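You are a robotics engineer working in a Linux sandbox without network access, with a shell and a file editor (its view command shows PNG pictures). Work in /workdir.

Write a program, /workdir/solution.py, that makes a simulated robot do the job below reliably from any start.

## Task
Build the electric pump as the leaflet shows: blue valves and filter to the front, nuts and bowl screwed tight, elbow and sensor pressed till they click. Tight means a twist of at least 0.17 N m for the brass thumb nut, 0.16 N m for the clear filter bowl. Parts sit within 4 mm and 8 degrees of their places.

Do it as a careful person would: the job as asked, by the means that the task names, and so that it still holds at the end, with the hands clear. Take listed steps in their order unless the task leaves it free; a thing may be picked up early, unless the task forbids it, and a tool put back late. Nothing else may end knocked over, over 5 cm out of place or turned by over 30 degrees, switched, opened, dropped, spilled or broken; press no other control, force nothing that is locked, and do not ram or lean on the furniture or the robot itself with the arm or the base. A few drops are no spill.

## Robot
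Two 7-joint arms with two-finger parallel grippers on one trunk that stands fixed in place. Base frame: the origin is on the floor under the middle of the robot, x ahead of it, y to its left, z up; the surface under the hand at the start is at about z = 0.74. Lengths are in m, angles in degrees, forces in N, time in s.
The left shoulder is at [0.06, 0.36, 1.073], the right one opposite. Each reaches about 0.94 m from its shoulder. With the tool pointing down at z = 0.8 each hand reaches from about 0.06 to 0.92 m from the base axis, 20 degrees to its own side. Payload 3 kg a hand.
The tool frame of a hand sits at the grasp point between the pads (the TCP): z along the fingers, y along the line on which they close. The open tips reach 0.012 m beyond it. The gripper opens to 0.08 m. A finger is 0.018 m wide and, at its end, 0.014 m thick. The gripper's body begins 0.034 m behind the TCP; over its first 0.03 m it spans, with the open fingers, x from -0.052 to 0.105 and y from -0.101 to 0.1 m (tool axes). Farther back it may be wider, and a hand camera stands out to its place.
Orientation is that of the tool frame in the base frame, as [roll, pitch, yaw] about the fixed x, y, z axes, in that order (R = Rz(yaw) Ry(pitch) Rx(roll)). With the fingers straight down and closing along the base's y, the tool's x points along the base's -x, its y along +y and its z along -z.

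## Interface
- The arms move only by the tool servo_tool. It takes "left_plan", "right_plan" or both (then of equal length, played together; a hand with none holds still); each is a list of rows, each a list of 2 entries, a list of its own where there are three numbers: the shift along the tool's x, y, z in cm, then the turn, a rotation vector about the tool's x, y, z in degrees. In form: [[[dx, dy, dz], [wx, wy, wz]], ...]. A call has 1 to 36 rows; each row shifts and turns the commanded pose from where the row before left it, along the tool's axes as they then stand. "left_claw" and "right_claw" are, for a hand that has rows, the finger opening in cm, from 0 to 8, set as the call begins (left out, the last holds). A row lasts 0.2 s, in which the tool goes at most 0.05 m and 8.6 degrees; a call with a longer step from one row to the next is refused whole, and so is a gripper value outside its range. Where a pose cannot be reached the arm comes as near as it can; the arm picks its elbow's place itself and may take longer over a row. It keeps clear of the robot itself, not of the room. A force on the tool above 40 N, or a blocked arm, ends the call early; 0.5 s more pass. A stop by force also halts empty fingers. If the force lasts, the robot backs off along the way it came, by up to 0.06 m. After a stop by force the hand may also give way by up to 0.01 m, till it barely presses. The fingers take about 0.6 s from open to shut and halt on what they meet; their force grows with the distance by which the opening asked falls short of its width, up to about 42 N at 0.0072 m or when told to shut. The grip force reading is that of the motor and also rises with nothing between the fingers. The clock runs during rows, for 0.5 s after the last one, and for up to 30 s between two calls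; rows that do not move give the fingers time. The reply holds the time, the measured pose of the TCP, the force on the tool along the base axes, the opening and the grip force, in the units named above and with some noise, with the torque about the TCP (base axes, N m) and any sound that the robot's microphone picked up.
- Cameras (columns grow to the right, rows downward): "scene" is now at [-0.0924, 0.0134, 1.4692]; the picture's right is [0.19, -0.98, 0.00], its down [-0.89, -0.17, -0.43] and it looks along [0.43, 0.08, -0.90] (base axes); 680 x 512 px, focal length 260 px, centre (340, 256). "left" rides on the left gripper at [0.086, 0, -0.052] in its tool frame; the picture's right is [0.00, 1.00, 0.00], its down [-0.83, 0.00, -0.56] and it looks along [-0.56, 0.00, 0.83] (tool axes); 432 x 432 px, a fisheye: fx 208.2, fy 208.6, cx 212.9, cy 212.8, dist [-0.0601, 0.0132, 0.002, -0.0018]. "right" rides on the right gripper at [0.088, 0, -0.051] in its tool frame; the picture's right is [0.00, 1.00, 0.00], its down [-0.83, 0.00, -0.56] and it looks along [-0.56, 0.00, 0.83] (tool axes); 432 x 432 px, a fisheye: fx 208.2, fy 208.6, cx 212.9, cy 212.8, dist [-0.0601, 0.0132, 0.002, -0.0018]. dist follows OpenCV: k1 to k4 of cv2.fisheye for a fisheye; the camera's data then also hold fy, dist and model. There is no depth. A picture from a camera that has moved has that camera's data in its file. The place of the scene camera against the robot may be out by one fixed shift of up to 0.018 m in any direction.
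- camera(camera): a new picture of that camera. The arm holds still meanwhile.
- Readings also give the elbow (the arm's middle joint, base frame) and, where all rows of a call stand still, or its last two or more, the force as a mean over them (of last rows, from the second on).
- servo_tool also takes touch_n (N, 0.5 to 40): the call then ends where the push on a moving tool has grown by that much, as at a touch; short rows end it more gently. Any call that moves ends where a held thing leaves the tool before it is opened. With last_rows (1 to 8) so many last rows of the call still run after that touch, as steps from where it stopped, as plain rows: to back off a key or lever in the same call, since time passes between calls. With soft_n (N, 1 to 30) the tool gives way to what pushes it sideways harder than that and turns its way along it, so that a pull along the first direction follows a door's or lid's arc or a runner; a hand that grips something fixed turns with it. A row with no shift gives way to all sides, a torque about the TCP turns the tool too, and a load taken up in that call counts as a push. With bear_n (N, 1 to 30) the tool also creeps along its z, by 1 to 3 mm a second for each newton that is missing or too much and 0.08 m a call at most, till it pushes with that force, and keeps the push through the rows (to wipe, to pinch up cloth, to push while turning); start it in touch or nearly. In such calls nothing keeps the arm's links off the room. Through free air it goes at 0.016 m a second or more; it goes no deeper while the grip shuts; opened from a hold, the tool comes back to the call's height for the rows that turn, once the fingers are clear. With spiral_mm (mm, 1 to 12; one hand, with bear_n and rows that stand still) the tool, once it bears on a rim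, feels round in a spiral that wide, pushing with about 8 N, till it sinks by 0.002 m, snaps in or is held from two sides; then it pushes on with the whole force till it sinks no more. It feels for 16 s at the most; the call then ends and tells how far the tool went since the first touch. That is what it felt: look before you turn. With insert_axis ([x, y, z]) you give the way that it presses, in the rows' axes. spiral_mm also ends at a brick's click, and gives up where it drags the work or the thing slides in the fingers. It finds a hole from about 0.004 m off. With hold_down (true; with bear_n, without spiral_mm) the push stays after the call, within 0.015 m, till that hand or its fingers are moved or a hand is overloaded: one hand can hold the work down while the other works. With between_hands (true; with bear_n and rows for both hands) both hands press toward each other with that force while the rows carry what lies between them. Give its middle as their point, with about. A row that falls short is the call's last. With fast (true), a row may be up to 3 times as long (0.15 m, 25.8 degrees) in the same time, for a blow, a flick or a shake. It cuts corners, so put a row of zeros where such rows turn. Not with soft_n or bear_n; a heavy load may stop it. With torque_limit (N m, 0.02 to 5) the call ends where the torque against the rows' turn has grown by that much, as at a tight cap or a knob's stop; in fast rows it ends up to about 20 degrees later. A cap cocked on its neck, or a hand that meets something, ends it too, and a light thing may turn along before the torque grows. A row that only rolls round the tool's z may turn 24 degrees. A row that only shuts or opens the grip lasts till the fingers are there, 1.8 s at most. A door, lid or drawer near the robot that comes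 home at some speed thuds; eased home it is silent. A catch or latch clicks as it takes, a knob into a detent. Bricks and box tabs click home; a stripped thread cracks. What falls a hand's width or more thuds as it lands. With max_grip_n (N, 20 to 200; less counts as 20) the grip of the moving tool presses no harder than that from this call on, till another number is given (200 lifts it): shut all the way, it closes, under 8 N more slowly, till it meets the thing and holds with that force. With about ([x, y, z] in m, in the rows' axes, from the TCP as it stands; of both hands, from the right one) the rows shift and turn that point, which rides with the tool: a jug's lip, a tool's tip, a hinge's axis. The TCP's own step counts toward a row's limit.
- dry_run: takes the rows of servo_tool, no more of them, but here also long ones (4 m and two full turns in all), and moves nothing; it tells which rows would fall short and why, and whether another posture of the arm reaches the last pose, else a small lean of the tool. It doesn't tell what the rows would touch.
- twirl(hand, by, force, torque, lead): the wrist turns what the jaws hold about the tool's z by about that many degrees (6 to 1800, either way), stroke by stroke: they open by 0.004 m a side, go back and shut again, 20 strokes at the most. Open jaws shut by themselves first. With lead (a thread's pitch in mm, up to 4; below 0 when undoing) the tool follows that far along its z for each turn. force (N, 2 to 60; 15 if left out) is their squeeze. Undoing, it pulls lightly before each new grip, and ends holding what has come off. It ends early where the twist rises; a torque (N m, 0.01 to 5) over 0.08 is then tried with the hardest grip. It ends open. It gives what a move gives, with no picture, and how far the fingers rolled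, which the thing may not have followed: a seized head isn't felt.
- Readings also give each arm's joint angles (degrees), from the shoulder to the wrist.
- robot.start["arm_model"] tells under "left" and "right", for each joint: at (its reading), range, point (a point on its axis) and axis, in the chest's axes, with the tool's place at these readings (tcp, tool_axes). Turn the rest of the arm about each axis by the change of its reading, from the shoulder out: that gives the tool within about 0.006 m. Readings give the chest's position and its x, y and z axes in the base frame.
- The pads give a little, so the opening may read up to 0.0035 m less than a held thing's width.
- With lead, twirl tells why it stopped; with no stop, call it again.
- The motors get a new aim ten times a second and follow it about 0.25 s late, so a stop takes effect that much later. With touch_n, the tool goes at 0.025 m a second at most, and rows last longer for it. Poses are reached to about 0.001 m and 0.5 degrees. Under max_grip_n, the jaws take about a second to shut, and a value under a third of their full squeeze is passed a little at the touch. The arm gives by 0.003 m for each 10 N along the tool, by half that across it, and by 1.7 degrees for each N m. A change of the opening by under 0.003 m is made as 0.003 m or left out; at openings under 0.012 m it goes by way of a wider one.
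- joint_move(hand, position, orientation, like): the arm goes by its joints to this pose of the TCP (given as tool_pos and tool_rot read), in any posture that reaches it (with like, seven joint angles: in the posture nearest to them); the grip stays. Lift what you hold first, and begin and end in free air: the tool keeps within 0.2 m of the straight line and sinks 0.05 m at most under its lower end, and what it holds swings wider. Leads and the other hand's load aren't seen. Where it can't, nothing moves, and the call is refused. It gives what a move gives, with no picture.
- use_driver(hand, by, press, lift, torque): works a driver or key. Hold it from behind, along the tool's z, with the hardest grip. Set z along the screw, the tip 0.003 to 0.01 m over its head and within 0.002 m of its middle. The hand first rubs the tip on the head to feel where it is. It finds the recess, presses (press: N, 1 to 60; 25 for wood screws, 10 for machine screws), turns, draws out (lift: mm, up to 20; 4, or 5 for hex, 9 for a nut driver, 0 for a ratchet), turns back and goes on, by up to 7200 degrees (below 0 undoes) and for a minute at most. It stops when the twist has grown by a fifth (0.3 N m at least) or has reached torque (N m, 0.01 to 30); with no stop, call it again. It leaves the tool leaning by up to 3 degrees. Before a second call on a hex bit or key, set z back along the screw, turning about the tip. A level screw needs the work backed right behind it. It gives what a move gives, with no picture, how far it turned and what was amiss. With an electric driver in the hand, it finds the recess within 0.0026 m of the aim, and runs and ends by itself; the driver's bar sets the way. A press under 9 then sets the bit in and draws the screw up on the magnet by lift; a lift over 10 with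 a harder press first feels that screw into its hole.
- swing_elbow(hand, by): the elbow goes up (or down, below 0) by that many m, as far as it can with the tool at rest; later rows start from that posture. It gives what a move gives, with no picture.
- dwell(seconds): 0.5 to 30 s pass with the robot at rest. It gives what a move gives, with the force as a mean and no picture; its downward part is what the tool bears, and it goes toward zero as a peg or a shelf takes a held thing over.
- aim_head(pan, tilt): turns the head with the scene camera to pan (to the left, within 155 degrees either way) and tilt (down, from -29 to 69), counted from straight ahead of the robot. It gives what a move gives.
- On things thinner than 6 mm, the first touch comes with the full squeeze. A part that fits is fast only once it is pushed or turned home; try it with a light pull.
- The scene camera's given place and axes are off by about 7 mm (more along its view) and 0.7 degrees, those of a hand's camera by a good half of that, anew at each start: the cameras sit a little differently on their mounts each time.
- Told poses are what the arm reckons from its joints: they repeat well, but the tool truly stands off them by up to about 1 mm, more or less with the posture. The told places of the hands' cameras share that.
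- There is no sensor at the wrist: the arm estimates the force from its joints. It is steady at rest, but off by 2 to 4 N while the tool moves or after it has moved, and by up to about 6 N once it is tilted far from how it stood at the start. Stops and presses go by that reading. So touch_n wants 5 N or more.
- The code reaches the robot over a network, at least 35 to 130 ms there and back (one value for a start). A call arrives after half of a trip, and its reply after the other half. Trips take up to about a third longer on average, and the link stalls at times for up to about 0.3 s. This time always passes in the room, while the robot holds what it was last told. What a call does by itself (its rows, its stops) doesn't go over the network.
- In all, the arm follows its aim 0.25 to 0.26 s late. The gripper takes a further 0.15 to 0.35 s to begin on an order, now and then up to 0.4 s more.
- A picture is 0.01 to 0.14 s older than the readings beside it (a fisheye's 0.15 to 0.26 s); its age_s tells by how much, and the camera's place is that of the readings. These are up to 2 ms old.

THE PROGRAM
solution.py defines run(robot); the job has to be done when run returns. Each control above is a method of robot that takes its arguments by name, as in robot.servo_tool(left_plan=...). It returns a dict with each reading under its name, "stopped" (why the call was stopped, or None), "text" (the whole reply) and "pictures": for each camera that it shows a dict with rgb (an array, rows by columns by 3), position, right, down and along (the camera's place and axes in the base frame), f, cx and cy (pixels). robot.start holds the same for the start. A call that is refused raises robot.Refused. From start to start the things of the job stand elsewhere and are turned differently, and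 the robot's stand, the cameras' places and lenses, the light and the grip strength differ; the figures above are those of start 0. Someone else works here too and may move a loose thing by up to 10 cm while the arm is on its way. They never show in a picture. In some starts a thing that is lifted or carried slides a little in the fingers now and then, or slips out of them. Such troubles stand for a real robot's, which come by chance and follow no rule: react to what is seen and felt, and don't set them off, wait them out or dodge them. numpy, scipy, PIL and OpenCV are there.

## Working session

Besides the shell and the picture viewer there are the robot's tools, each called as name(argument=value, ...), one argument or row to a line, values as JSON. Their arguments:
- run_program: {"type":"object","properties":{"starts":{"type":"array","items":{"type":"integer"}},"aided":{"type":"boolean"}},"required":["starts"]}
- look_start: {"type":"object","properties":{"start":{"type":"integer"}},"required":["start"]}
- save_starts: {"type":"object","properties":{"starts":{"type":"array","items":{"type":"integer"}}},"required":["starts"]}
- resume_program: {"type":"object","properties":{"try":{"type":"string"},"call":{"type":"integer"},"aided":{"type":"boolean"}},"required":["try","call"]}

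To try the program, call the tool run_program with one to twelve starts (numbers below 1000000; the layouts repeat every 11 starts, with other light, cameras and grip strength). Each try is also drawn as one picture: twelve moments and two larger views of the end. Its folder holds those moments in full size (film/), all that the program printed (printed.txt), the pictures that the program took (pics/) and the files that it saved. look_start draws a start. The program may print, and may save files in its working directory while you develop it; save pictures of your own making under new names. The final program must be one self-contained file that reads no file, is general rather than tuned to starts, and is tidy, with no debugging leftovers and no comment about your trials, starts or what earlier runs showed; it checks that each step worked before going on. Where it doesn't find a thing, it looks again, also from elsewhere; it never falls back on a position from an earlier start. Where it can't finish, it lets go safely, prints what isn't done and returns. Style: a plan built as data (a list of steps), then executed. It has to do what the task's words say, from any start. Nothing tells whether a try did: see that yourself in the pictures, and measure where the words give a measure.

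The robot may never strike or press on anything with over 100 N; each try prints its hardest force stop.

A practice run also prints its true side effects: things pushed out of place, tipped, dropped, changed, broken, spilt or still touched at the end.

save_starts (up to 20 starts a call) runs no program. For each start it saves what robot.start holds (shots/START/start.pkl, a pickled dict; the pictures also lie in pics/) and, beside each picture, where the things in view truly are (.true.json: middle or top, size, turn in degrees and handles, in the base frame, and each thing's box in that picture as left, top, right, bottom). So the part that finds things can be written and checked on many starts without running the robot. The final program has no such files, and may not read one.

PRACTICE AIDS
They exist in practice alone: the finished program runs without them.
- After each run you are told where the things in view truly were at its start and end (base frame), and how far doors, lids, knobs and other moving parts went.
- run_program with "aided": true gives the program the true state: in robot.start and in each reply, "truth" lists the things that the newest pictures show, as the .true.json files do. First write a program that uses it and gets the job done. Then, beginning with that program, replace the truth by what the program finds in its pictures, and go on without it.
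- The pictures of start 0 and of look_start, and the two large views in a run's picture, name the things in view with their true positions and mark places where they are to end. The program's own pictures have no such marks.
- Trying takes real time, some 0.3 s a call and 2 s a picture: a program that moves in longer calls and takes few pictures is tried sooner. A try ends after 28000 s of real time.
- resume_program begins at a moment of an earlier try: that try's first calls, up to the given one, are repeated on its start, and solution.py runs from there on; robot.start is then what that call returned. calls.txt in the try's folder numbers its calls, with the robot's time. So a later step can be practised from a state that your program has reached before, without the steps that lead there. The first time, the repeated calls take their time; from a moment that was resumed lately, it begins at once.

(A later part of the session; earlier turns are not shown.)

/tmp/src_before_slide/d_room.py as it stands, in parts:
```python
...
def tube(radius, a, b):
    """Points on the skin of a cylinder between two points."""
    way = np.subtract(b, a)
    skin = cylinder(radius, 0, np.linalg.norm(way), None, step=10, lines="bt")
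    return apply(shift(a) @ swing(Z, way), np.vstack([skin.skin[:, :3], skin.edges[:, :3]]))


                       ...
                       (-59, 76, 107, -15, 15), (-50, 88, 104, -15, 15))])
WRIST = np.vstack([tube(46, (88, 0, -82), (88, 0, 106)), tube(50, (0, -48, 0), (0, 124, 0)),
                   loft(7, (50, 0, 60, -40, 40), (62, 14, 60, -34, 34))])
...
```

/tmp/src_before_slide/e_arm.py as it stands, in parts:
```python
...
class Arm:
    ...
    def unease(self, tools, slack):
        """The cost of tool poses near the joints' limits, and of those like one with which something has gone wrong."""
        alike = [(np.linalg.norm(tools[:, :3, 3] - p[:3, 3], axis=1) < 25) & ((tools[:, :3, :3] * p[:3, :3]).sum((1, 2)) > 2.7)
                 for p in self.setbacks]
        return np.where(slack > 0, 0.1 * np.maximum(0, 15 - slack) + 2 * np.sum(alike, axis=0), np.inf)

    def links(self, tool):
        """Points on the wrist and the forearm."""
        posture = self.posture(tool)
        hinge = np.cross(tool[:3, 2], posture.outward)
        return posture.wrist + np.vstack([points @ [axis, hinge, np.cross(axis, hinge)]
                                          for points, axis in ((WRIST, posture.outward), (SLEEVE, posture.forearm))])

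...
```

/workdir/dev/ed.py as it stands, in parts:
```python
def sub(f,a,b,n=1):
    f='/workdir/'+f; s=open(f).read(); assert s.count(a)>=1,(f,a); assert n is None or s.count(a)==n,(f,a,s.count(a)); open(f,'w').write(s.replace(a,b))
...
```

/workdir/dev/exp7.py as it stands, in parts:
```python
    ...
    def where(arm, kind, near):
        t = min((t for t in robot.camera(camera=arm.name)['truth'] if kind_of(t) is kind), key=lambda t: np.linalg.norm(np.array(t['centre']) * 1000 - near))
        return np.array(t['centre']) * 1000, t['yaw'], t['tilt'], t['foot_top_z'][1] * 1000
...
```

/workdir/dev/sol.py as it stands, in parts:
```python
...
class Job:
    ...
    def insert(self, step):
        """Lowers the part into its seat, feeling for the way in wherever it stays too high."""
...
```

```bash
cd /workdir; cat dev/t_x.py; cat dev/rr.py; nproc; cat dev/hook.py
```

```text
from rr import *
import time, mock, sys, sol
rob=mock.Mock(0); job=Job(rob)
r=Run(sys.argv[1]); b=r.bench(r.tags('choose')[int(sys.argv[2])]); P=inverse(b.pump)
old=sol.find_slide
def fs(arm,op,part,way,ter):
    t=time.time(); m=old(arm,op,part,way,ter)
    print('  ',arm.name,op,(way@b.pump[:3,:2]).round(),'%.0fs'%(time.time()-t),m and ('c%.0f'%m.cost,'slack %.1f'%arm.slack(m.tool),'room',ter.room(hand(op),m.tool),ter.room(arm.links(m.tool)),(P@m.tool)[:3,2]),flush=True); return m
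sol.find_slide=fs
t=time.time(); part,m=choose(b,job.arms,PLAN[1]); 
print('%.0fs'%(time.time()-t),part and apply(inverse(b.pump),part.centre),type(m).__name__, m and (m.arm.name,m.cost,m.way@b.pump[:3,:2],angle_between(m.tool[:3,2],-Z)),flush=True)
"""access to a logged run"""
from util import *
import os, re, sol
NAMES={k.name:k for k in KINDS.values()}
class Run:
    def __init__(s,name):
        s.dir=glob.glob(f'/workdir/runs/*{name}')[-1]; s.meta=pickle.load(open(s.dir+'/meta.pk','rb'))
        fs=sorted((f for f in glob.glob(s.dir+'/pics/*.png') if re.search(r'/\d+_(left|right)\.png',f) and '/000_' not in f),key=lambda f:int(os.path.basename(f).split('_')[0]))
        s.files=dict(zip(sorted(s.meta),fs)); assert len(fs)==len(s.meta),(len(fs),len(s.meta))
        s.eyes={h:Eye(*e) for h,e in s.state(s.tags('step')[0])['eyes'].items()} if s.tags('step') else {h:Eye() for h in ('left','right')}
    def tags(s,t): return sorted(glob.glob(f'{s.dir}/s*_{t}.pk'))
    def state(s,f): return pickle.load(open(f if '/' in f else f'{s.dir}/{f}.pk','rb'))
    def pic(s,n):
        m=s.meta[n]; f=s.files[n]; d=json.load(open(f[:-3]+'json')); d['rgb']=cv2.imread(f)[...,::-1].copy()
        p=Picture(d,s.eyes[m['hand']],m['tool'],m['opening']); p.truth=m['truth']; p.n=n; p.hand=m['hand']; return p
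    def bench(s,st):
        if isinstance(st,str): st=s.state(st)
        b=Bench(st['pump'],st['mat'],PLAN); b.leaflets=st['leaf']
        b.loose=[Part(NAMES[n],p,sc) for n,p,sc in st['loose']]; b.built=[Part(NAMES[n],p,sc) for n,p,sc in st['built']]; return b
def truth_of(part,truth):
    ts=[t for t in truth if kind_of(t) is part.kind]
    return min(ts,key=lambda t:np.linalg.norm(np.array(t['centre'])*1000-part.centre)) if ts else None
2
# ---- development hook: logging against the truth
import pickle, time, traceback, os
np.set_printoptions(precision=1, suppress=True, linewidth=200)
KINDS = {'hub': HUB, 'bearing': BEARING, 'housing': HOUSING, 'diaphragm': DIAPHRAGM, 'piston': PISTON, 'plate': PLATE, 'blue': BLUE_VALVE, 'red': RED_VALVE,
         'head': HEAD, 'nut': NUT, 'gauze': FILTER, 'bowl': BOWL, 'elbow': ELBOW, 'sensor': SENSOR}
NAMES = {k.name: k for k in KINDS.values()}
def kind_of(t): return next((k for n, k in KINDS.items() if n in t['name'].split()), None)
class G: n = 0; t = 0; truth = []; seen = []; job = None; meta = {}; shut = None
def log(*a):
    with open('log.txt', 'a') as f: print(f'{G.n} {G.t:.0f}s', *a, file=f)
class Spy:
    def __init__(s, r): s.r = r; s.start = r.start; s.Refused = r.Refused
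    def __getattr__(s, name):
        def call(**a):
            try: rep = getattr(s.r, name)(**a)
            except s.Refused as e: log('REFUSED', name, e); raise
            G.n += 1; G.t = rep.get('t', G.t)
            if name == 'camera':
                G.truth = [t for t in rep.get('truth', []) if kind_of(t)]
                G.seen = [u for u in G.seen if not any(t['name'] == u['name'] and np.linalg.norm(np.subtract(t['centre'], u['centre'])) < .01 for t in G.truth)] + G.truth
            else:
                h = a.get('hand') or ('left' if 'left_plan' in a else 'right'); st = rep.get('stopped'); extra = ['REACH ' + str(v)[:70] for k, v in rep.items() if 'reach' in k]
                if G.shut and a.get(h + '_claw') == 0 and not -4 < rep[h + '_width'] * 1000 - G.shut < 2: log('    SHUT', rep[h + '_width'], G.shut)
                if name == 'joint_move' or abs(rep[h + '_joint angles'][2]) > 90: log('    JOINTS', h, np.array(rep[h + '_joint angles']).round())
                if st or rep.get('heard') or extra or name != 'servo_tool' or 'bear_n' in a or 'torque_limit' in a:
                    log('   ', name[:5], {k: v for k, v in a.items() if k in ('bear_n', 'spiral_mm', 'by', 'torque_limit')} or '', 'z %.1f' % (rep[h + '_tool_pos'][2] * 1000), 'w %.1f' % (rep[h + '_width'] * 1000), np.array(rep[h + '_wrist_force']),
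                        (st or '').split('hand): ')[-1].replace('the force on the tool changed by as much as was asked', 'TOUCH').split('; the commanded')[0][:80], rep.get('heard') or '', rep.get('fingers rolled', ''), *extra)
            return rep
        return call
def err(part, pool=None):
    ts = [t for t in (G.truth if pool is None else pool) if kind_of(t) is part.kind]
    if not ts: return '(no truth)'
    t = min(ts, key=lambda t: np.linalg.norm(np.array(t['centre']) * 1000 - part.centre)); tilt = angle_between(part.pose[:3, 2], Z)
    yaw = ' yaw %.0f' % ((heading(part.pose[:3, 0]) - t['yaw'] + 180 / part.kind.turns) % (360 / part.kind.turns) - 180 / part.kind.turns) if part.kind.turns else ''
    return f"e{part.centre - np.array(t['centre']) * 1000} tilt {tilt:.0f}/{t['tilt']}{yaw}"
def wrap(owner, name):
    def deco(f):
        old = getattr(owner, name) if owner else globals()[name]
        new = lambda *a, **k: f(old, *a, **k)
        setattr(owner, name, new) if owner else globals().__setitem__(name, new)
    return deco
def pack(job):
    b = job.bench
    return dict(pump=b.pump, mat=b.mat, leaf=b.leaflets, loose=[(p.kind.name, p.pose, p.score) for p in b.loose], built=[(p.kind.name, p.pose, p.score) for p in b.built],
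                eyes={a.name: (a.eye.fix, a.eye.cast) for a in job.arms})
def keep(tag, **more): pickle.dump(dict(pack(G.job), **more), open(f's{G.n:04d}_{tag}.pk', 'wb'))
def inp(p): return apply(inverse(G.job.bench.pump), p)[:2].round()
@wrap(Arm, 'look')
def _(old, arm):
    p = old(arm); p.n = G.n; G.meta[G.n] = dict(hand=arm.name, tool=arm.tool, opening=arm.opening, truth=G.truth); pickle.dump(G.meta, open('meta.pk', 'wb')); return p
@wrap(Job, 'survey')
def _(old, job):
    try: old(job)
    except Exception: log(traceback.format_exc()); raise
    log('survey pump', job.bench.pump[:3, 3], '%.1f' % heading(job.bench.pump[:3, 0]), 'missing', [k.name for k in job.bench.missing()], 'cpu %.0f' % time.process_time())
    for p in job.bench.loose:
        if p.score < .55: log('   ', p.kind.name, '%.2f' % p.score, err(p, G.seen))
@wrap(Job, 'carry_out')
def _(old, job, step):
    keep('step'); log('==', step.name, 'cpu %.0f' % time.process_time())
    try: old(job, step)
    except Hopeless: raise
    except Exception: log(traceback.format_exc()); raise
@wrap(None, 'choose')
def _(old, bench, arms, step):
    keep('choose'); part, m = old(bench, arms, step); lean = lambda t: round(angle_between(t[:3, 2], -Z))
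    if part is None: log('pull mat', m.arm.name, m.way)
    elif isinstance(m, Slide): log('slide', part.kind.name, inp(part.centre), m.arm.name, 'c%.0f' % m.cost, m.way @ bench.pump[:3, :2], lean(m.tool))
    elif m: log('take', part.kind.name, inp(part.centre), m.arm.name, 'c%.0f' % m.cost, lean(m.start @ m.grip), lean(m.end @ m.grip), m.step.seat if m.step else f'to {inp(m.end[:3, 3])}')
    return part, m
@wrap(Bench, 'review')
def _(old, bench, pictures, part, closely=False):
    if closely: keep('review', pics=[p.n for p in pictures], part=bench.loose.index(part))
    c = part.centre; old(bench, pictures, part, closely)
    if closely or part not in bench.loose: log('  saw' if part in bench.loose else '  LOST', part.kind.name, '%.2f' % part.score, 'moved %.0f' % np.linalg.norm(part.centre - c), err(part))
@wrap(Bench, 'detect')
def _(old, bench, *a):
    before = list(bench.loose); old(bench, *a)
    if before and len(before) + len(bench.built) > 4:
        for p in bench.loose:
            if p not in before: log('  FOUND', p.kind.name, inp(p.centre), '%.2f' % p.score, err(p, G.seen))
@wrap(None, 'see_held')
def _(old, picture, kind, held):
    keep('held', pics=[picture.n], kind=kind.name, held=held); new = old(picture, kind, held)
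    log('  held w%.1f' % picture.opening, 'before', err(Part(kind, picture.tool @ held)), 'after', err(Part(kind, picture.tool @ new))); return new
@wrap(Job, 'insert')
def _(old, job, step):
    old(job, step); l = job.load; c = step.kind.shape.centre; log('  in %.1f' % (apply(l.arm.tool @ l.held, c) - apply(job.seat(step), c))[2])
@wrap(Job, 'inspect')
def _(old, job, arm, part, step):
    p = old(job, arm, part, step); keep('inspect', step=[s.name for s in PLAN].index(step.name), seat=step.seat); log('  inspect %.2f' % p.score, p.centre - apply(job.bench.pump @ shift(step.seat), p.kind.shape.centre), '%.0f' % heading(p.pose[:3, 0]), err(p)); return p
@wrap(Job, 'follow_mat')
def _(old, job, arm, way=0 * X):
    old(job, arm, way); d = inverse(job.bench.mat_home) @ job.bench.mat; log('  mat', d[:2, 3], '%.1f' % heading(d[:3, 0]))
@wrap(Job, 'shut')
def _(old, job, part, pose, transfer):
    G.shut = transfer.width
    try: old(job, part, pose, transfer)
    finally: G.shut = None
@wrap(Job, 'search')
def _(old, job, kind): log('SEARCH', kind.name); return old(job, kind)
_init = Job.__init__
def init(job, robot): _init(job, robot); G.job = job
Job.__init__ = init
_print = print
def print(*a, **k):
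    _print(*a, **k)
    if 'file' not in k: log('!!', *a)
_run = run
def run(robot):
    import resource
    try: _run(Spy(robot))
    except Exception: log(traceback.format_exc()); raise
INJECTED = {}; INJECT = False
@wrap(None, 'see_held')
def _(old, picture, kind, held):
    new = old(picture, kind, held)
    if kind in (ELBOW, SENSOR) and kind not in INJECTED and INJECT and abs(G.job.bench.pump[1, 3] - 160) < 5 and G.job.load.transfer.step:
        INJECTED[kind] = 1; log('  INJECT'); return new @ turn(Z, 12)
    return new
```

```bash
cd /workdir; cat src/b_models.py; cat src/g_bench.py
```

```text
# ---------------------------------------------------------------- the kit

# How the materials look: mean, spread and correlation of lightness, redness and blueness (log scale).
COLOURS = [
    ("wood", (4.38, 0.36, -0.47), (0.241, 0.036, 0.057), (-0.2, 0.2, -0.6)),
    ("wood", (4.73, 0.33, -0.41), (0.166, 0.034, 0.046), (0.0, 0.0, -0.3)),
    ("mat", (4.79, -0.16, -0.12), (0.223, 0.022, 0.018), (0.0, -0.1, 0.1)),
    ("brass", (4.36, 0.25, -0.81), (0.306, 0.115, 0.229), (-0.3, 0.4, -0.8)),
    ("brass", (5.00, 0.16, -0.64), (0.231, 0.107, 0.209), (-0.3, 0.2, -0.9)),
    ("orange", (4.42, 0.61, -0.76), (0.286, 0.084, 0.181), (-0.3, 0.4, -0.8)),
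    ("orange", (4.86, 0.54, -0.52), (0.180, 0.060, 0.090), (-0.3, 0.5, -0.5)),
    ("steel", (4.64, 0.09, -0.10), (0.267, 0.033, 0.039), (-0.2, 0.4, -0.5)),
    ("grey", (4.28, 0.12, -0.12), (0.377, 0.076, 0.081), (-0.5, 0.5, -0.9)),
    ("grey", (4.54, 0.04, -0.05), (0.226, 0.022, 0.024), (0.0, 0.1, -0.1)),
    ("black", (3.59, 0.07, -0.07), (0.235, 0.033, 0.029), (-0.1, 0.1, 0.2)),
    ("black", (3.61, 0.02, -0.14), (0.429, 0.132, 0.075), (-0.5, 0.2, -0.7)),
    ("cream", (4.96, 0.13, -0.29), (0.242, 0.025, 0.031), (-0.1, 0.3, -0.2)),
    ("cream", (4.60, 0.18, -0.31), (0.393, 0.074, 0.097), (-0.5, 0.6, -0.7)),
    ("white", (5.00, 0.04, -0.10), (0.315, 0.054, 0.029), (0.4, 0.3, -0.1)),
    ("clear", (4.91, -0.02, -0.06), (0.191, 0.044, 0.040), (0.0, 0.1, -0.7)),
    ("clear", (4.70, -0.05, -0.08), (0.258, 0.037, 0.029), (0.4, 0.5, 0.4)),
    ("blue", (4.28, -0.32, 0.40), (0.342, 0.101, 0.072), (0.7, -0.3, -0.7)),
    ("blue", (4.36, -0.24, 0.18), (0.331, 0.063, 0.105), (0.5, -0.3, -0.7)),
    ("red", (4.24, 0.86, -0.14), (0.335, 0.133, 0.047), (-0.4, 0.5, -0.1)),
    ("red", (4.34, 0.42, -0.13), (0.350, 0.215, 0.031), (-0.3, 0.4, -0.3)),
    ("green", (4.23, -0.59, -0.53), (0.297, 0.146, 0.118), (0.5, 0.2, 0.7)),
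    ("board", (4.59, 0.19, -0.31), (0.307, 0.044, 0.059), (-0.4, 0.3, -0.8)),
    ("motor", (3.96, -0.19, 0.12), (0.283, 0.095, 0.081), (-0.1, 0.4, -0.8)),
    ("gauze", (4.49, -0.07, -0.12), (0.258, 0.043, 0.032), (0.4, 0.3, 0.3)),
    ("chrome", (4.67, 0.25, -0.12), (0.275, 0.112, 0.049), (-0.3, 0.5, -0.6)),
    ("chrome", (4.24, 0.33, -0.33), (0.286, 0.052, 0.119), (-0.3, 0.6, -0.6)),
    ("seal", (4.69, 0.31, -0.11), (0.274, 0.089, 0.050), (-0.6, 0.6, -0.7)),
    ("paper", (4.92, 0.09, -0.13), (0.301, 0.031, 0.040), (-0.3, 0.4, -0.5)),
]
PAINTS = list(dict.fromkeys(row[0] for row in COLOURS))
BACKGROUND = {"wood": 0.4, "mat": 0.25, "paper": 0.06}

STUDS = [(-42, 0), (42, 0)]
SIDEWAYS = turn(Y, 90)


@dataclass(frozen=True)
class Hold:
    """Where the pads may close on a part: a stretch of its z, seen along the closing line."""
    width: float
    z: tuple
    at: tuple = (0, 0)
    closing: tuple = None
    length: float = 0
    cost: float = 0


@dataclass(frozen=True, eq=False)
class Kind:
    """A kind of part.  Its z points up as it sits in the pump, with the foot at zero."""
    name: str
    shape: Shape
    paints: tuple
    holds: tuple
    rests: tuple
    turns: int = 0
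    two_faced: bool = False


def slab(height, paint):
    return [block(104, 56, 0, height, paint, corner=6, step=3)] + [d for at in STUDS for d in bore(3.3, 0, height, at)]


def tilts(*angles):
    return tuple((a, 0) for a in angles)


def valve(paint):
    shape = Shape(cylinder(3.4, 0, 6.4, paint, step=1.2), cylinder(7.6, 6.4, 8.4, paint, step=1.2),
                  cylinder(6.2, 8.4, 16.6, paint, step=1.2))
    return Kind(paint + " valve", shape, (paint,), (Hold(12.4, (8.4, 16.6)), Hold(15.2, (6.4, 8.4), cost=5)), tilts(0, 101, 180))


HUB = Kind("hub", Shape(cylinder(13.2, 0, 2.8, "brass"), cylinder(10.4, 2.8, 16.5, "brass"), *bore(4.4, 0, 16.5)),
           ("brass",), (Hold(20.8, (7.5, 16.5)),), tilts(0, 101, 180, 30))
BEARING = Kind("bearing", Shape(cylinder(17.5, 0, 10.8, "chrome", step=1.5),
                                *[disc(r, z, paint, under=z == 0) for z in (0, 10.8)
                                  for r, paint in ((15.4, "seal"), (13.3, "chrome"), (11, None))]),
               ("seal", "chrome"), (Hold(35, (0, 10.8)),), tilts(0, 90, 20), two_faced=True)
HOUSING = Kind("housing", Shape(*slab(19.7, "grey"), *bore(19.7, 0, 19.7)),
               ("grey",), (Hold(56, (0, 19.7), closing=(90,), length=90),), tilts(0, 90), 2, True)
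DIAPHRAGM = Kind("diaphragm", Shape(*slab(4.8, "black"), *bore(8.4, 0, 4.8, (-16, 0)), *bore(8.4, 0, 4.8, (16, 0))),
                 ("black",), (Hold(56, (0, 4.8), closing=(90,), length=90),), tilts(0), 2, True)
PISTON = Kind("piston", Shape(cylinder(7.6, 0, 5, "orange"), cylinder(11.9, 5, 14.6, "orange")),
              ("orange",), (Hold(24, (5, 14.6)),), tilts(0, 90, 180, 49, 20))
PLATE = Kind("valve plate", Shape(*slab(17.8, "cream"),
                                  *[disc(r, 17.8, paint, (x, y)) for x in (-16, 16)
                                    for y, ring in ((-12, "blue"), (12, "red")) for r, paint in ((9, ring), (3.5, None))],
                                  *[disc(13, 0, at=(x, 0), under=True) for x in (-16, 16)]),
             ("cream", "blue", "red"), (Hold(56, (0, 17.8), closing=(90,), length=90),), tilts(0, 180, 90, -90), 1)
BLUE_VALVE, RED_VALVE = valve("blue"), valve("red")
BARB = shift(0, -48, 10) @ inverse(SIDEWAYS)
HEAD = Kind("pump head", Shape(*slab(19.8, "black"), cylinder(11, 19.8, 26.8, "black"), disc(6.3, 26.8),
                               cylinder(14, 0, 27.4, "black", (0, 41)), disc(13.9, 27.4, "red", (0, 41)),
                               disc(9.3, 27.4, None, (0, 41)),
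                               cylinder(21.3, 0, 23, "black", (0, -48)), cylinder(17.2, 23, 31.3, "black", (0, -48)),
                               disc(13.3, 31.3, at=(0, -48)),
                               cylinder(7, 21.5, 26, "blue", frame=BARB), cylinder(5, 26, 41.5, "black", frame=BARB)),
            ("black",), (Hold(56, (0, 19.8), (36, 0), (90,), 20),), tilts(0, 177), 1)
NUT = Kind("thumb nut", Shape(cylinder(7.3, 0, 5, "brass"), cylinder(12.5, 5, 14.6, "brass"), *bore(3.2, 0, 14.6)),
           ("brass",), (Hold(25, (5, 14.6)),), tilts(0, 90, 180, 44, 20))
FILTER = Kind("filter", Shape(cylinder(12.8, 0, 35.8, "gauze"),
                              *[disc(r, z, paint, under=z == 0) for z in (0, 35.8)
                                for r, paint in ((12.75, "white"), (10.4, None))]),
              ("white", "gauze"), (Hold(25, (16, 35.8)), Hold(25, (8, 28), cost=1)), tilts(0, 90), two_faced=True)
BOWL = Kind("bowl", Shape(cylinder(21.3, 0, 8, "gauze"), cylinder(21.5, 8, 35.3, "clear", lines="ts"), disc(18, 0, under=True)),
            ("clear",), (Hold(43, (16, 35.3)), Hold(43, (9, 27), cost=1)), tilts(0, 90, 180))
SPOUT = shift(0, 0, 30.5) @ SIDEWAYS
ELBOW = Kind("elbow", Shape(cylinder(7.5, 0, 14, "white"), cylinder(11.1, 14, 38.8, "white"),
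                            cylinder(7, 12, 16, "red", frame=SPOUT), cylinder(5.5, 16, 32, "white", frame=SPOUT)),
             ("white",), (Hold(22.2, (14, 38.8), closing=(90, 75, 105)), Hold(22.2, (14, 23), closing=(0,), cost=3),
                          Hold(44, (26, 35), (10.8, 0), (10, -10), cost=2)), ((0, 0), (90, -10), (-90, 10), (180, 0)), 1)
SENSOR = Kind("sensor", Shape(cylinder(5.7, 0, 8, "brass"), cylinder(12.9, 8, 27.5, "green"),
                              *[block(5, 0.8, 27.5, 34, "brass", (0, y), step=0.6, lines="ts", firm=False) for y in (-5, 5)]),
              ("green",), (Hold(26, (8, 27.5), closing=tuple(range(0, 180, 30))),),
              ((0, 0), (90, 0), (90, 45), (90, 90), (90, 135), (180, 0), (42, 0), (42, 90)), 2)


# ---------------------------------------------------------------- the work place

# The motor stand.  Its frame is the pump's: origin on the motor plate, x to the right, y to the back.
STAND = Shape(block(103, 55.5, -4, 0, "steel", step=3), cylinder(3.8, 0, 14, "steel", lines="s"),
              *[cylinder(2.8, 0, 79.5, "steel", at, lines="s") for at in STUDS],
              cylinder(30, -80, -4, "motor", step=4, lines="bs"), block(140, 84, -100, -80, "board", step=4),
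              *[disc(4, -80, "steel", (x, y)) for x in (-60, 60) for y in (-32, 32)])
STAND_HEIGHT = 101
TABLE_HEIGHT = 740
MAT_SIZE = (270, 310)
MAT_HEIGHT = 8
CUPS = [(7, 8, (x, -120)) for x in (-100, -45, 10, 65)] + [(11.5, 15, (100, -60)), (9, 8, (100, 5))]
CUP_FLOOR, RAILS = MAT_HEIGHT + 1.5, (-60, 110, MAT_HEIGHT + 8)
MAT = Shape(block(*MAT_SIZE, 0, MAT_HEIGHT, "mat", step=8, lines="t"),
            *[cylinder(r, MAT_HEIGHT, MAT_HEIGHT + h, None, at, lines="") for r, h, at in CUPS],
            *[block(4, 60, MAT_HEIGHT, MAT_HEIGHT + 8, None, (x, 110), lines="") for x in (-90, -30)])
LEAFLET = Shape(block(428, 303, -2, 0, "paper", (0, 151.5), frame=turn(X, 60), step=8, lines="t"))
LEAFLET_ROOM = Shape(*[block(440, 204 - 5 * k, 0, 8.7 * (k + 1), None, (0, 98 + 2.5 * k), step=200) for k in range(32)])


def finger_pads(opening):
    return Shape(*[block(16.6, 8.15, -7, 8.3, "black", (0, side * (opening / 2 + 4)), step=1.2) for side in (1, -1)])


@functools.cache
def hand_screen(opening):
    """What a hand hides from its own camera."""
    parts = [block(length, outer - inner, z0, z1, None, (0, side * (opening + inner + outer) / 2), step=50)
             for length, inner, outer, z0, z1 in ((18, 0, 15, -8, 9.5), (22, 3, 26, -36, -8)) for side in (1, -1)]
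    return Shape(*parts, block(40, 210, -120, -33, None, step=50))


# ---------------------------------------------------------------- what is known of the bench

class Bench:
    """The places of the furnishings and of the parts, as far as they have been seen."""

    def __init__(self, pump, mat, steps):
        self.pump, self.mat, self.mat_home, self.leaflets = pump, mat, mat, []
        self.kit = collections.Counter(step.kind for step in steps)
        self.seats = [(step.kind, seat) for step in steps for seat in (step.seat, *step.spares)]
        self.loose, self.built, self.refuted = [], [], []

    def missing(self):
        return self.kit - collections.Counter(p.kind for p in self.loose + self.built)

    def things(self, *but):
        return [(STAND, self.pump), (MAT, self.mat)] + [p.thing for p in self.loose + self.built if p not in but]

    def terrain(self, *but):
        return Terrain(self.pump, self.things(*but) + [(LEAFLET_ROOM, pose) for pose in self.leaflets])

    def on_mat(self, part):
        return (np.abs(apply(inverse(self.mat), part.centre)[:2]) < np.divide(MAT_SIZE, 2)).all()

    def with_mat(self, pose):
        """The bench after the mat has gone to the pose with all that lies on it."""
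        bench, move = copy.copy(self), pose @ inverse(self.mat)
        bench.mat, bench.loose = pose, [replace(p, pose=move @ p.pose, views=[]) if self.on_mat(p) else p for p in self.loose]
        return bench

    def screens(self, place=None, but=None):
        """The things that may hide something near the place."""
        things = self.things(but) + [(LEAFLET, pose) for pose in self.leaflets]
        return [(shape, pose) for shape, pose in things
                if place is None or np.linalg.norm(apply(pose, shape.centre) - place) < shape.radius + 110]

    def surfaces(self, places):
        """The tops on which a part may lie, from the table up: their heights and how far inside them the places are."""
        stack = max([self.pump[2, 3]] + [p.pose[2, 3] + p.kind.holds[0].z[1] for p in self.built if p.kind.holds[0].length])
        tops = [(raised(self.pump, -STAND_HEIGHT), (1e4, 1e4)), (raised(self.mat, MAT_HEIGHT), MAT_SIZE),
                (self.mat @ shift(RAILS), (16, 16)), (raised(self.pump, -80), (140, 84)),
                (raised(self.pump, stack - self.pump[2, 3]), (104, 56))]
        return [(top[2, 3], (np.divide(size, 2) - np.abs(apply(inverse(top), places)[..., :2])).min(-1)) for top, size in tops]

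    def levels(self, kind, place):
        """The heights on which a part of this kind may rest at the place."""
        if any(np.linalg.norm(apply(inverse(self.mat), place)[:2] - at) < 6 for _, _, at in CUPS):
            return [self.mat[2, 3] + CUP_FLOOR]
        levels = []
        for height, inside in self.surfaces(place):
            if inside > -12:
                levels = [*levels, height] if inside < 12 else [height]
        seats = [apply(self.pump, seat) for other, seat in self.seats if other is kind]
        return levels + [seat[2] for seat in seats if np.linalg.norm((seat - place)[:2]) < 8]

    def cells(self):
        """A grid of places on the bench's surfaces, and which of them the walls and leaflets leave free."""
        grid = np.meshgrid(np.arange(-560, 560, CELL), np.arange(TABLE_FRONT - 5, BACK_WALL, CELL), [0])
        cells = apply(self.pump, np.stack(grid, -1)[:, :, 0])
        for height, inside in self.surfaces(cells):
            cells[inside > 0, 2] = height
        bare = Terrain(self.pump, [(LEAFLET_ROOM, pose) for pose in self.leaflets])
        return cells, bare.height(cells, 3) < bare.table + 1

    def review(self, pictures, part, closely=False):
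        """Looks for a loose part where it was last seen, and forgets it if it is not there."""
        screens = self.screens(part.centre, part)
        views = best_views(pictures, part.centre, screens, 4)
        if not views:
            return
        now = self.match_again(views, part, screens, closely)
        if closely and part.views and now.score > POOR and np.linalg.norm((now.centre - part.centre)[:2]) < 7:
            views += part.views[:4]
            now = self.match_again(views, now, screens, closely)
        rivals = {p.kind for p in self.loose if p.kind.paints == part.kind.paints} - {part.kind} if closely else ()
        for kind in rivals:
            if identify(views, kind, part.centre, self.levels(kind, part.centre), screens).merit > now.merit + 0.07:
                self.loose = [p for p in self.loose if p.kind is not kind or p.score > PLAIN]
                now.score = 0
        if now.score < POOR:
            self.forget(part)
        elif closely or len(views) > 1:
            part.pose, part.score, part.views = now.pose, now.score, views * closely

    def match_again(self, views, part, screens, thoroughly):
        """The part fitted to the views as it lay; tried in all the ways in which it can lie if that fits badly, or if so asked."""
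        now = settle(views, part.kind, part.pose, screens)
        if thoroughly or now.score < FAIR:
            anew = identify(views, part.kind, part.centre, self.levels(part.kind, part.centre), screens)
            return anew if anew.merit > now.merit - 0.08 else now
        return now

    def forget(self, part):
        self.loose.remove(part)
        self.refuted.append(part)

    def is_refuted(self, kind, place):
        return any(p.kind is kind and np.linalg.norm((p.centre - place)[:2]) < 8 for p in self.refuted)

    def build_in(self, part):
        self.loose.remove(part)
        self.built.append(part)

    def update(self, pictures, focus=None, reach=np.inf, done=None):
        """Checks the loose parts within reach of the focus against the pictures and finds the missing ones there."""
        focus = self.pump[:3, 3] if focus is None else focus
        for part in [p for p in self.loose if p is not done and np.linalg.norm((p.centre - focus)[:2]) < 0.7 * reach]:
            self.review(pictures, part)
        for large in (True, False):
            wanted = {kind: n for kind, n in self.missing().items() if (kind.shape.radius > 40) == large}
            if wanted:
                cells, usable = self.cells()
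                usable &= np.linalg.norm((cells - focus)[..., :2], axis=-1) < reach
                if large or not self.built:
                    usable &= cells[..., 2] < self.pump[2, 3] - 1
                self.detect(pictures, wanted, cells, usable, FAINT if reach > 300 else FAIR)

    def vacant(self, kind, place):
        column = place + np.outer(range(2, 30, 4), Z)
        taken = any(p.kind.shape.meets(apply(inverse(p.pose), column)) for p in self.loose + self.built)
        return not taken and not self.is_refuted(kind, place)

    def detect(self, pictures, wanted, cells, usable, least):
        """Adds to the loose parts the best matches for the wanted kinds (with their numbers) on the usable cells."""
        guesses = []
        for kind, places in likely_places(pictures, wanted, cells, usable, self.screens()).items():
            rivals = sum(n for other, n in wanted.items() if other.paints[0] == kind.paints[0])
            places = list(itertools.islice((p for p in places if self.vacant(kind, p[1])), rivals + 2))
            for merit, place in places:
                screens = self.screens(place)
                views = best_views(pictures, place + Z * 17, screens, 4)
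                if views and merit > 0.3 * places[:rivals][-1][0]:
                    part = identify(views, kind, place, self.levels(kind, place), screens)
                    if POOR < part.score < PLAIN and np.linalg.norm((part.centre - place)[:2]) > 0.3 * kind.shape.radius + 3:
                        part = better(part, identify(views, kind, part.centre, self.levels(kind, part.centre), screens))
                    guesses.append(part)
        for part in sorted(guesses, key=lambda p: -p.score):
            if (part.score > least and self.missing()[part.kind] and not self.is_refuted(part.kind, part.centre)
                    and not any(overlap(part, p) for p in self.loose + self.built)):
                self.loose.append(part)

    def spots(self, terrain, kind, arms, count):
        """Free level places on which to set a part down, those first that the arms reach best."""
        cells, usable = self.cells()
        places = cells[::4, ::4][usable[::4, ::4]]
        room = terrain.level_radius(places) - kind.shape.radius
        far = np.max([np.linalg.norm((places - arm.shoulder)[:, :2], axis=1) for arm in arms], axis=0)
        merit = np.minimum(room, 55) - 0.3 * np.maximum(far - 680, 0) - 0.02 * np.linalg.norm(places - self.pump[:3, 3], axis=1)
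        merit[(room < 6) | (np.abs(terrain.height(places) - places[:, 2]) > 1)] = -np.inf
        for _ in range(count):
            if merit.max() > -np.inf:
                place = places[merit.argmax()]
                merit[np.linalg.norm(places - place, axis=1) < 70] = -np.inf
                yield place
```

```bash
cd /workdir; cp -r src /tmp/src_ctx11; python3 - <<'E'
import sys; sys.path.insert(0,'dev')
from ed import sub
sub('src/e_arm.py','''        """Points on the wrist and the forearm."""''','''        """Points on the wrist and the forearm.  The right arm is the mirror image of the left."""''')
sub('src/e_arm.py','points @ [axis, hinge, np.cross(axis, hinge)]','points @ [axis, np.sign(self.shoulder[1]) * hinge, np.cross(axis, hinge)]')
sub('src/e_arm.py','''        return np.where(slack > 0, 0.1 * np.maximum(0, 15 - slack) + 2 * np.sum(alike, axis=0), np.inf)''',
'''        failures = np.sum(alike, axis=0)
        return np.where((slack > 0) & (failures < 3), 0.1 * np.maximum(0, 15 - slack) + 2 * failures, np.inf)''')
sub('src/d_room.py','tube(50, (0, -48, 0), (0, 124, 0)),','tube(50, (0, -48, 0), (0, 124, 0)), tube(58, (0, 50, 0), (0, 110, 0)),')
E
sed -n '/^WRIST/,/^SLEEVE/p' src/d_room.py; python3 build.py --lib; export OMP_NUM_THREADS=1 OPENBLAS_NUM_THREADS=1; cd dev; grep -n "bearing" ../runs/025_start453/log.txt | head -12; ls ../runs/025_start453/*choose* | head -4; (python3 t_x.py 025_start453 1 > /tmp/x1.txt 2>&1 &) ; python3 t_x.py 025_start453 2 > /tmp/x2.txt 2>&1; sleep 20; cat /tmp/x1.txt /tmp/x2.txt
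```

```text
WRIST = np.vstack([tube(46, (88, 0, -82), (88, 0, 106)), tube(50, (0, -48, 0), (0, 124, 0)), tube(58, (0, 50, 0), (0, 110, 0)),
                   loft(7, (50, 0, 60, -40, 40), (62, 14, 60, -34, 34))])
SLEEVE = np.vstack([tube(40, (0, 84, 0), (-220, 50, 0)), tube(56, (-150, 0, 0), (-400, 0, 0))])
10:52 120s == bearing on the hub cpu 59
15:61 176s slide bearing [41. 93.] right c30 [13.9 -8. ] 58
16:65 217s   saw bearing 0.85 moved 2 e[ 0.7 -1.4 -0.3] tilt 0/0
19:70 233s slide bearing [57. 85.] right c15 [ 43.3 -25. ] 44
20:74 268s   saw bearing 0.43 moved 19 e[-4.7 -5.5 11.8] tilt 90/0
21:74 268s !! bearing on the hub: the bearing lies otherwise than it seemed
22:74 268s slide bearing [43. 89.] right c12 [90.3 29.4] 25
23:79 311s   saw bearing 0.72 moved 14 e[ 1.2 -1.8 -0.3] tilt 0/0
24:79 311s !! bearing on the hub: the bearing lies otherwise than it seemed
25:79 311s !! bearing on the hub: there is no way to take the bearing
26:79 311s SEARCH bearing
27:89 358s   FOUND bearing [38. 94.] 0.66 e[ 0.4 -1.4 -0.3] tilt 0/0
../runs/025_start453/s0032_choose.pk
../runs/025_start453/s0052_choose.pk
../runs/025_start453/s0061_choose.pk
../runs/025_start453/s0070_choose.pk
   left 0 [14. -8.] 7s None
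   left 80 [14. -8.] 9s None
   right 0 [14. -8.] 5s ('c30', 'slack -0.3', 'room', 3, 14, array([-0.82,  0.18, -0.54]))
   right 0 [ 28. -16.] 4s None
   right 80 [14. -8.] 7s None
   left 0 [16. -2.] 8s None
   left 80 [16. -2.] 5s None
   right 0 [16. -2.] 4s ('c29', 'slack -0.7', 'room', 3, 14, array([-0.82,  0.17, -0.54]))
   right 0 [32. -3.] 8s ('c33', 'slack 0.4', 'room', 2, 14, array([-0.82,  0.19, -0.54]))
   right 0 [70. -7.] 9s None
   right 80 [16. -2.] 6s None
141s None Slide ('right', 0, array([69.89,  4.  ]), np.float64(0.0))
   left 0 [14. -8.] 6s None
   left 80 [14. -8.] 8s None
   right 0 [14. -8.] 7s ('c29', 'slack -0.8', 'room', 3, 14, array([-0.82,  0.17, -0.55]))
   right 0 [ 28. -16.] 5s None
   right 80 [14. -8.] 8s None
   left 0 [16. -2.] 8s None
   left 80 [16. -2.] 6s None
   right 0 [16. -2.] 5s ('c29', 'slack -0.4', 'room', 3, 14, array([-0.82,  0.18, -0.54]))
   right 0 [32. -3.] 9s ('c35', 'slack -0.5', 'room', 2, 14, array([-0.81,  0.18, -0.55]))
   right 0 [70. -7.] 9s None
   right 80 [16. -2.] 7s None
122s [ 41.34  93.   -95.6 ] Slide ('right', np.float64(29.294374677608026), array([15.91, -1.66]), np.float64(57.17514303969615))
```

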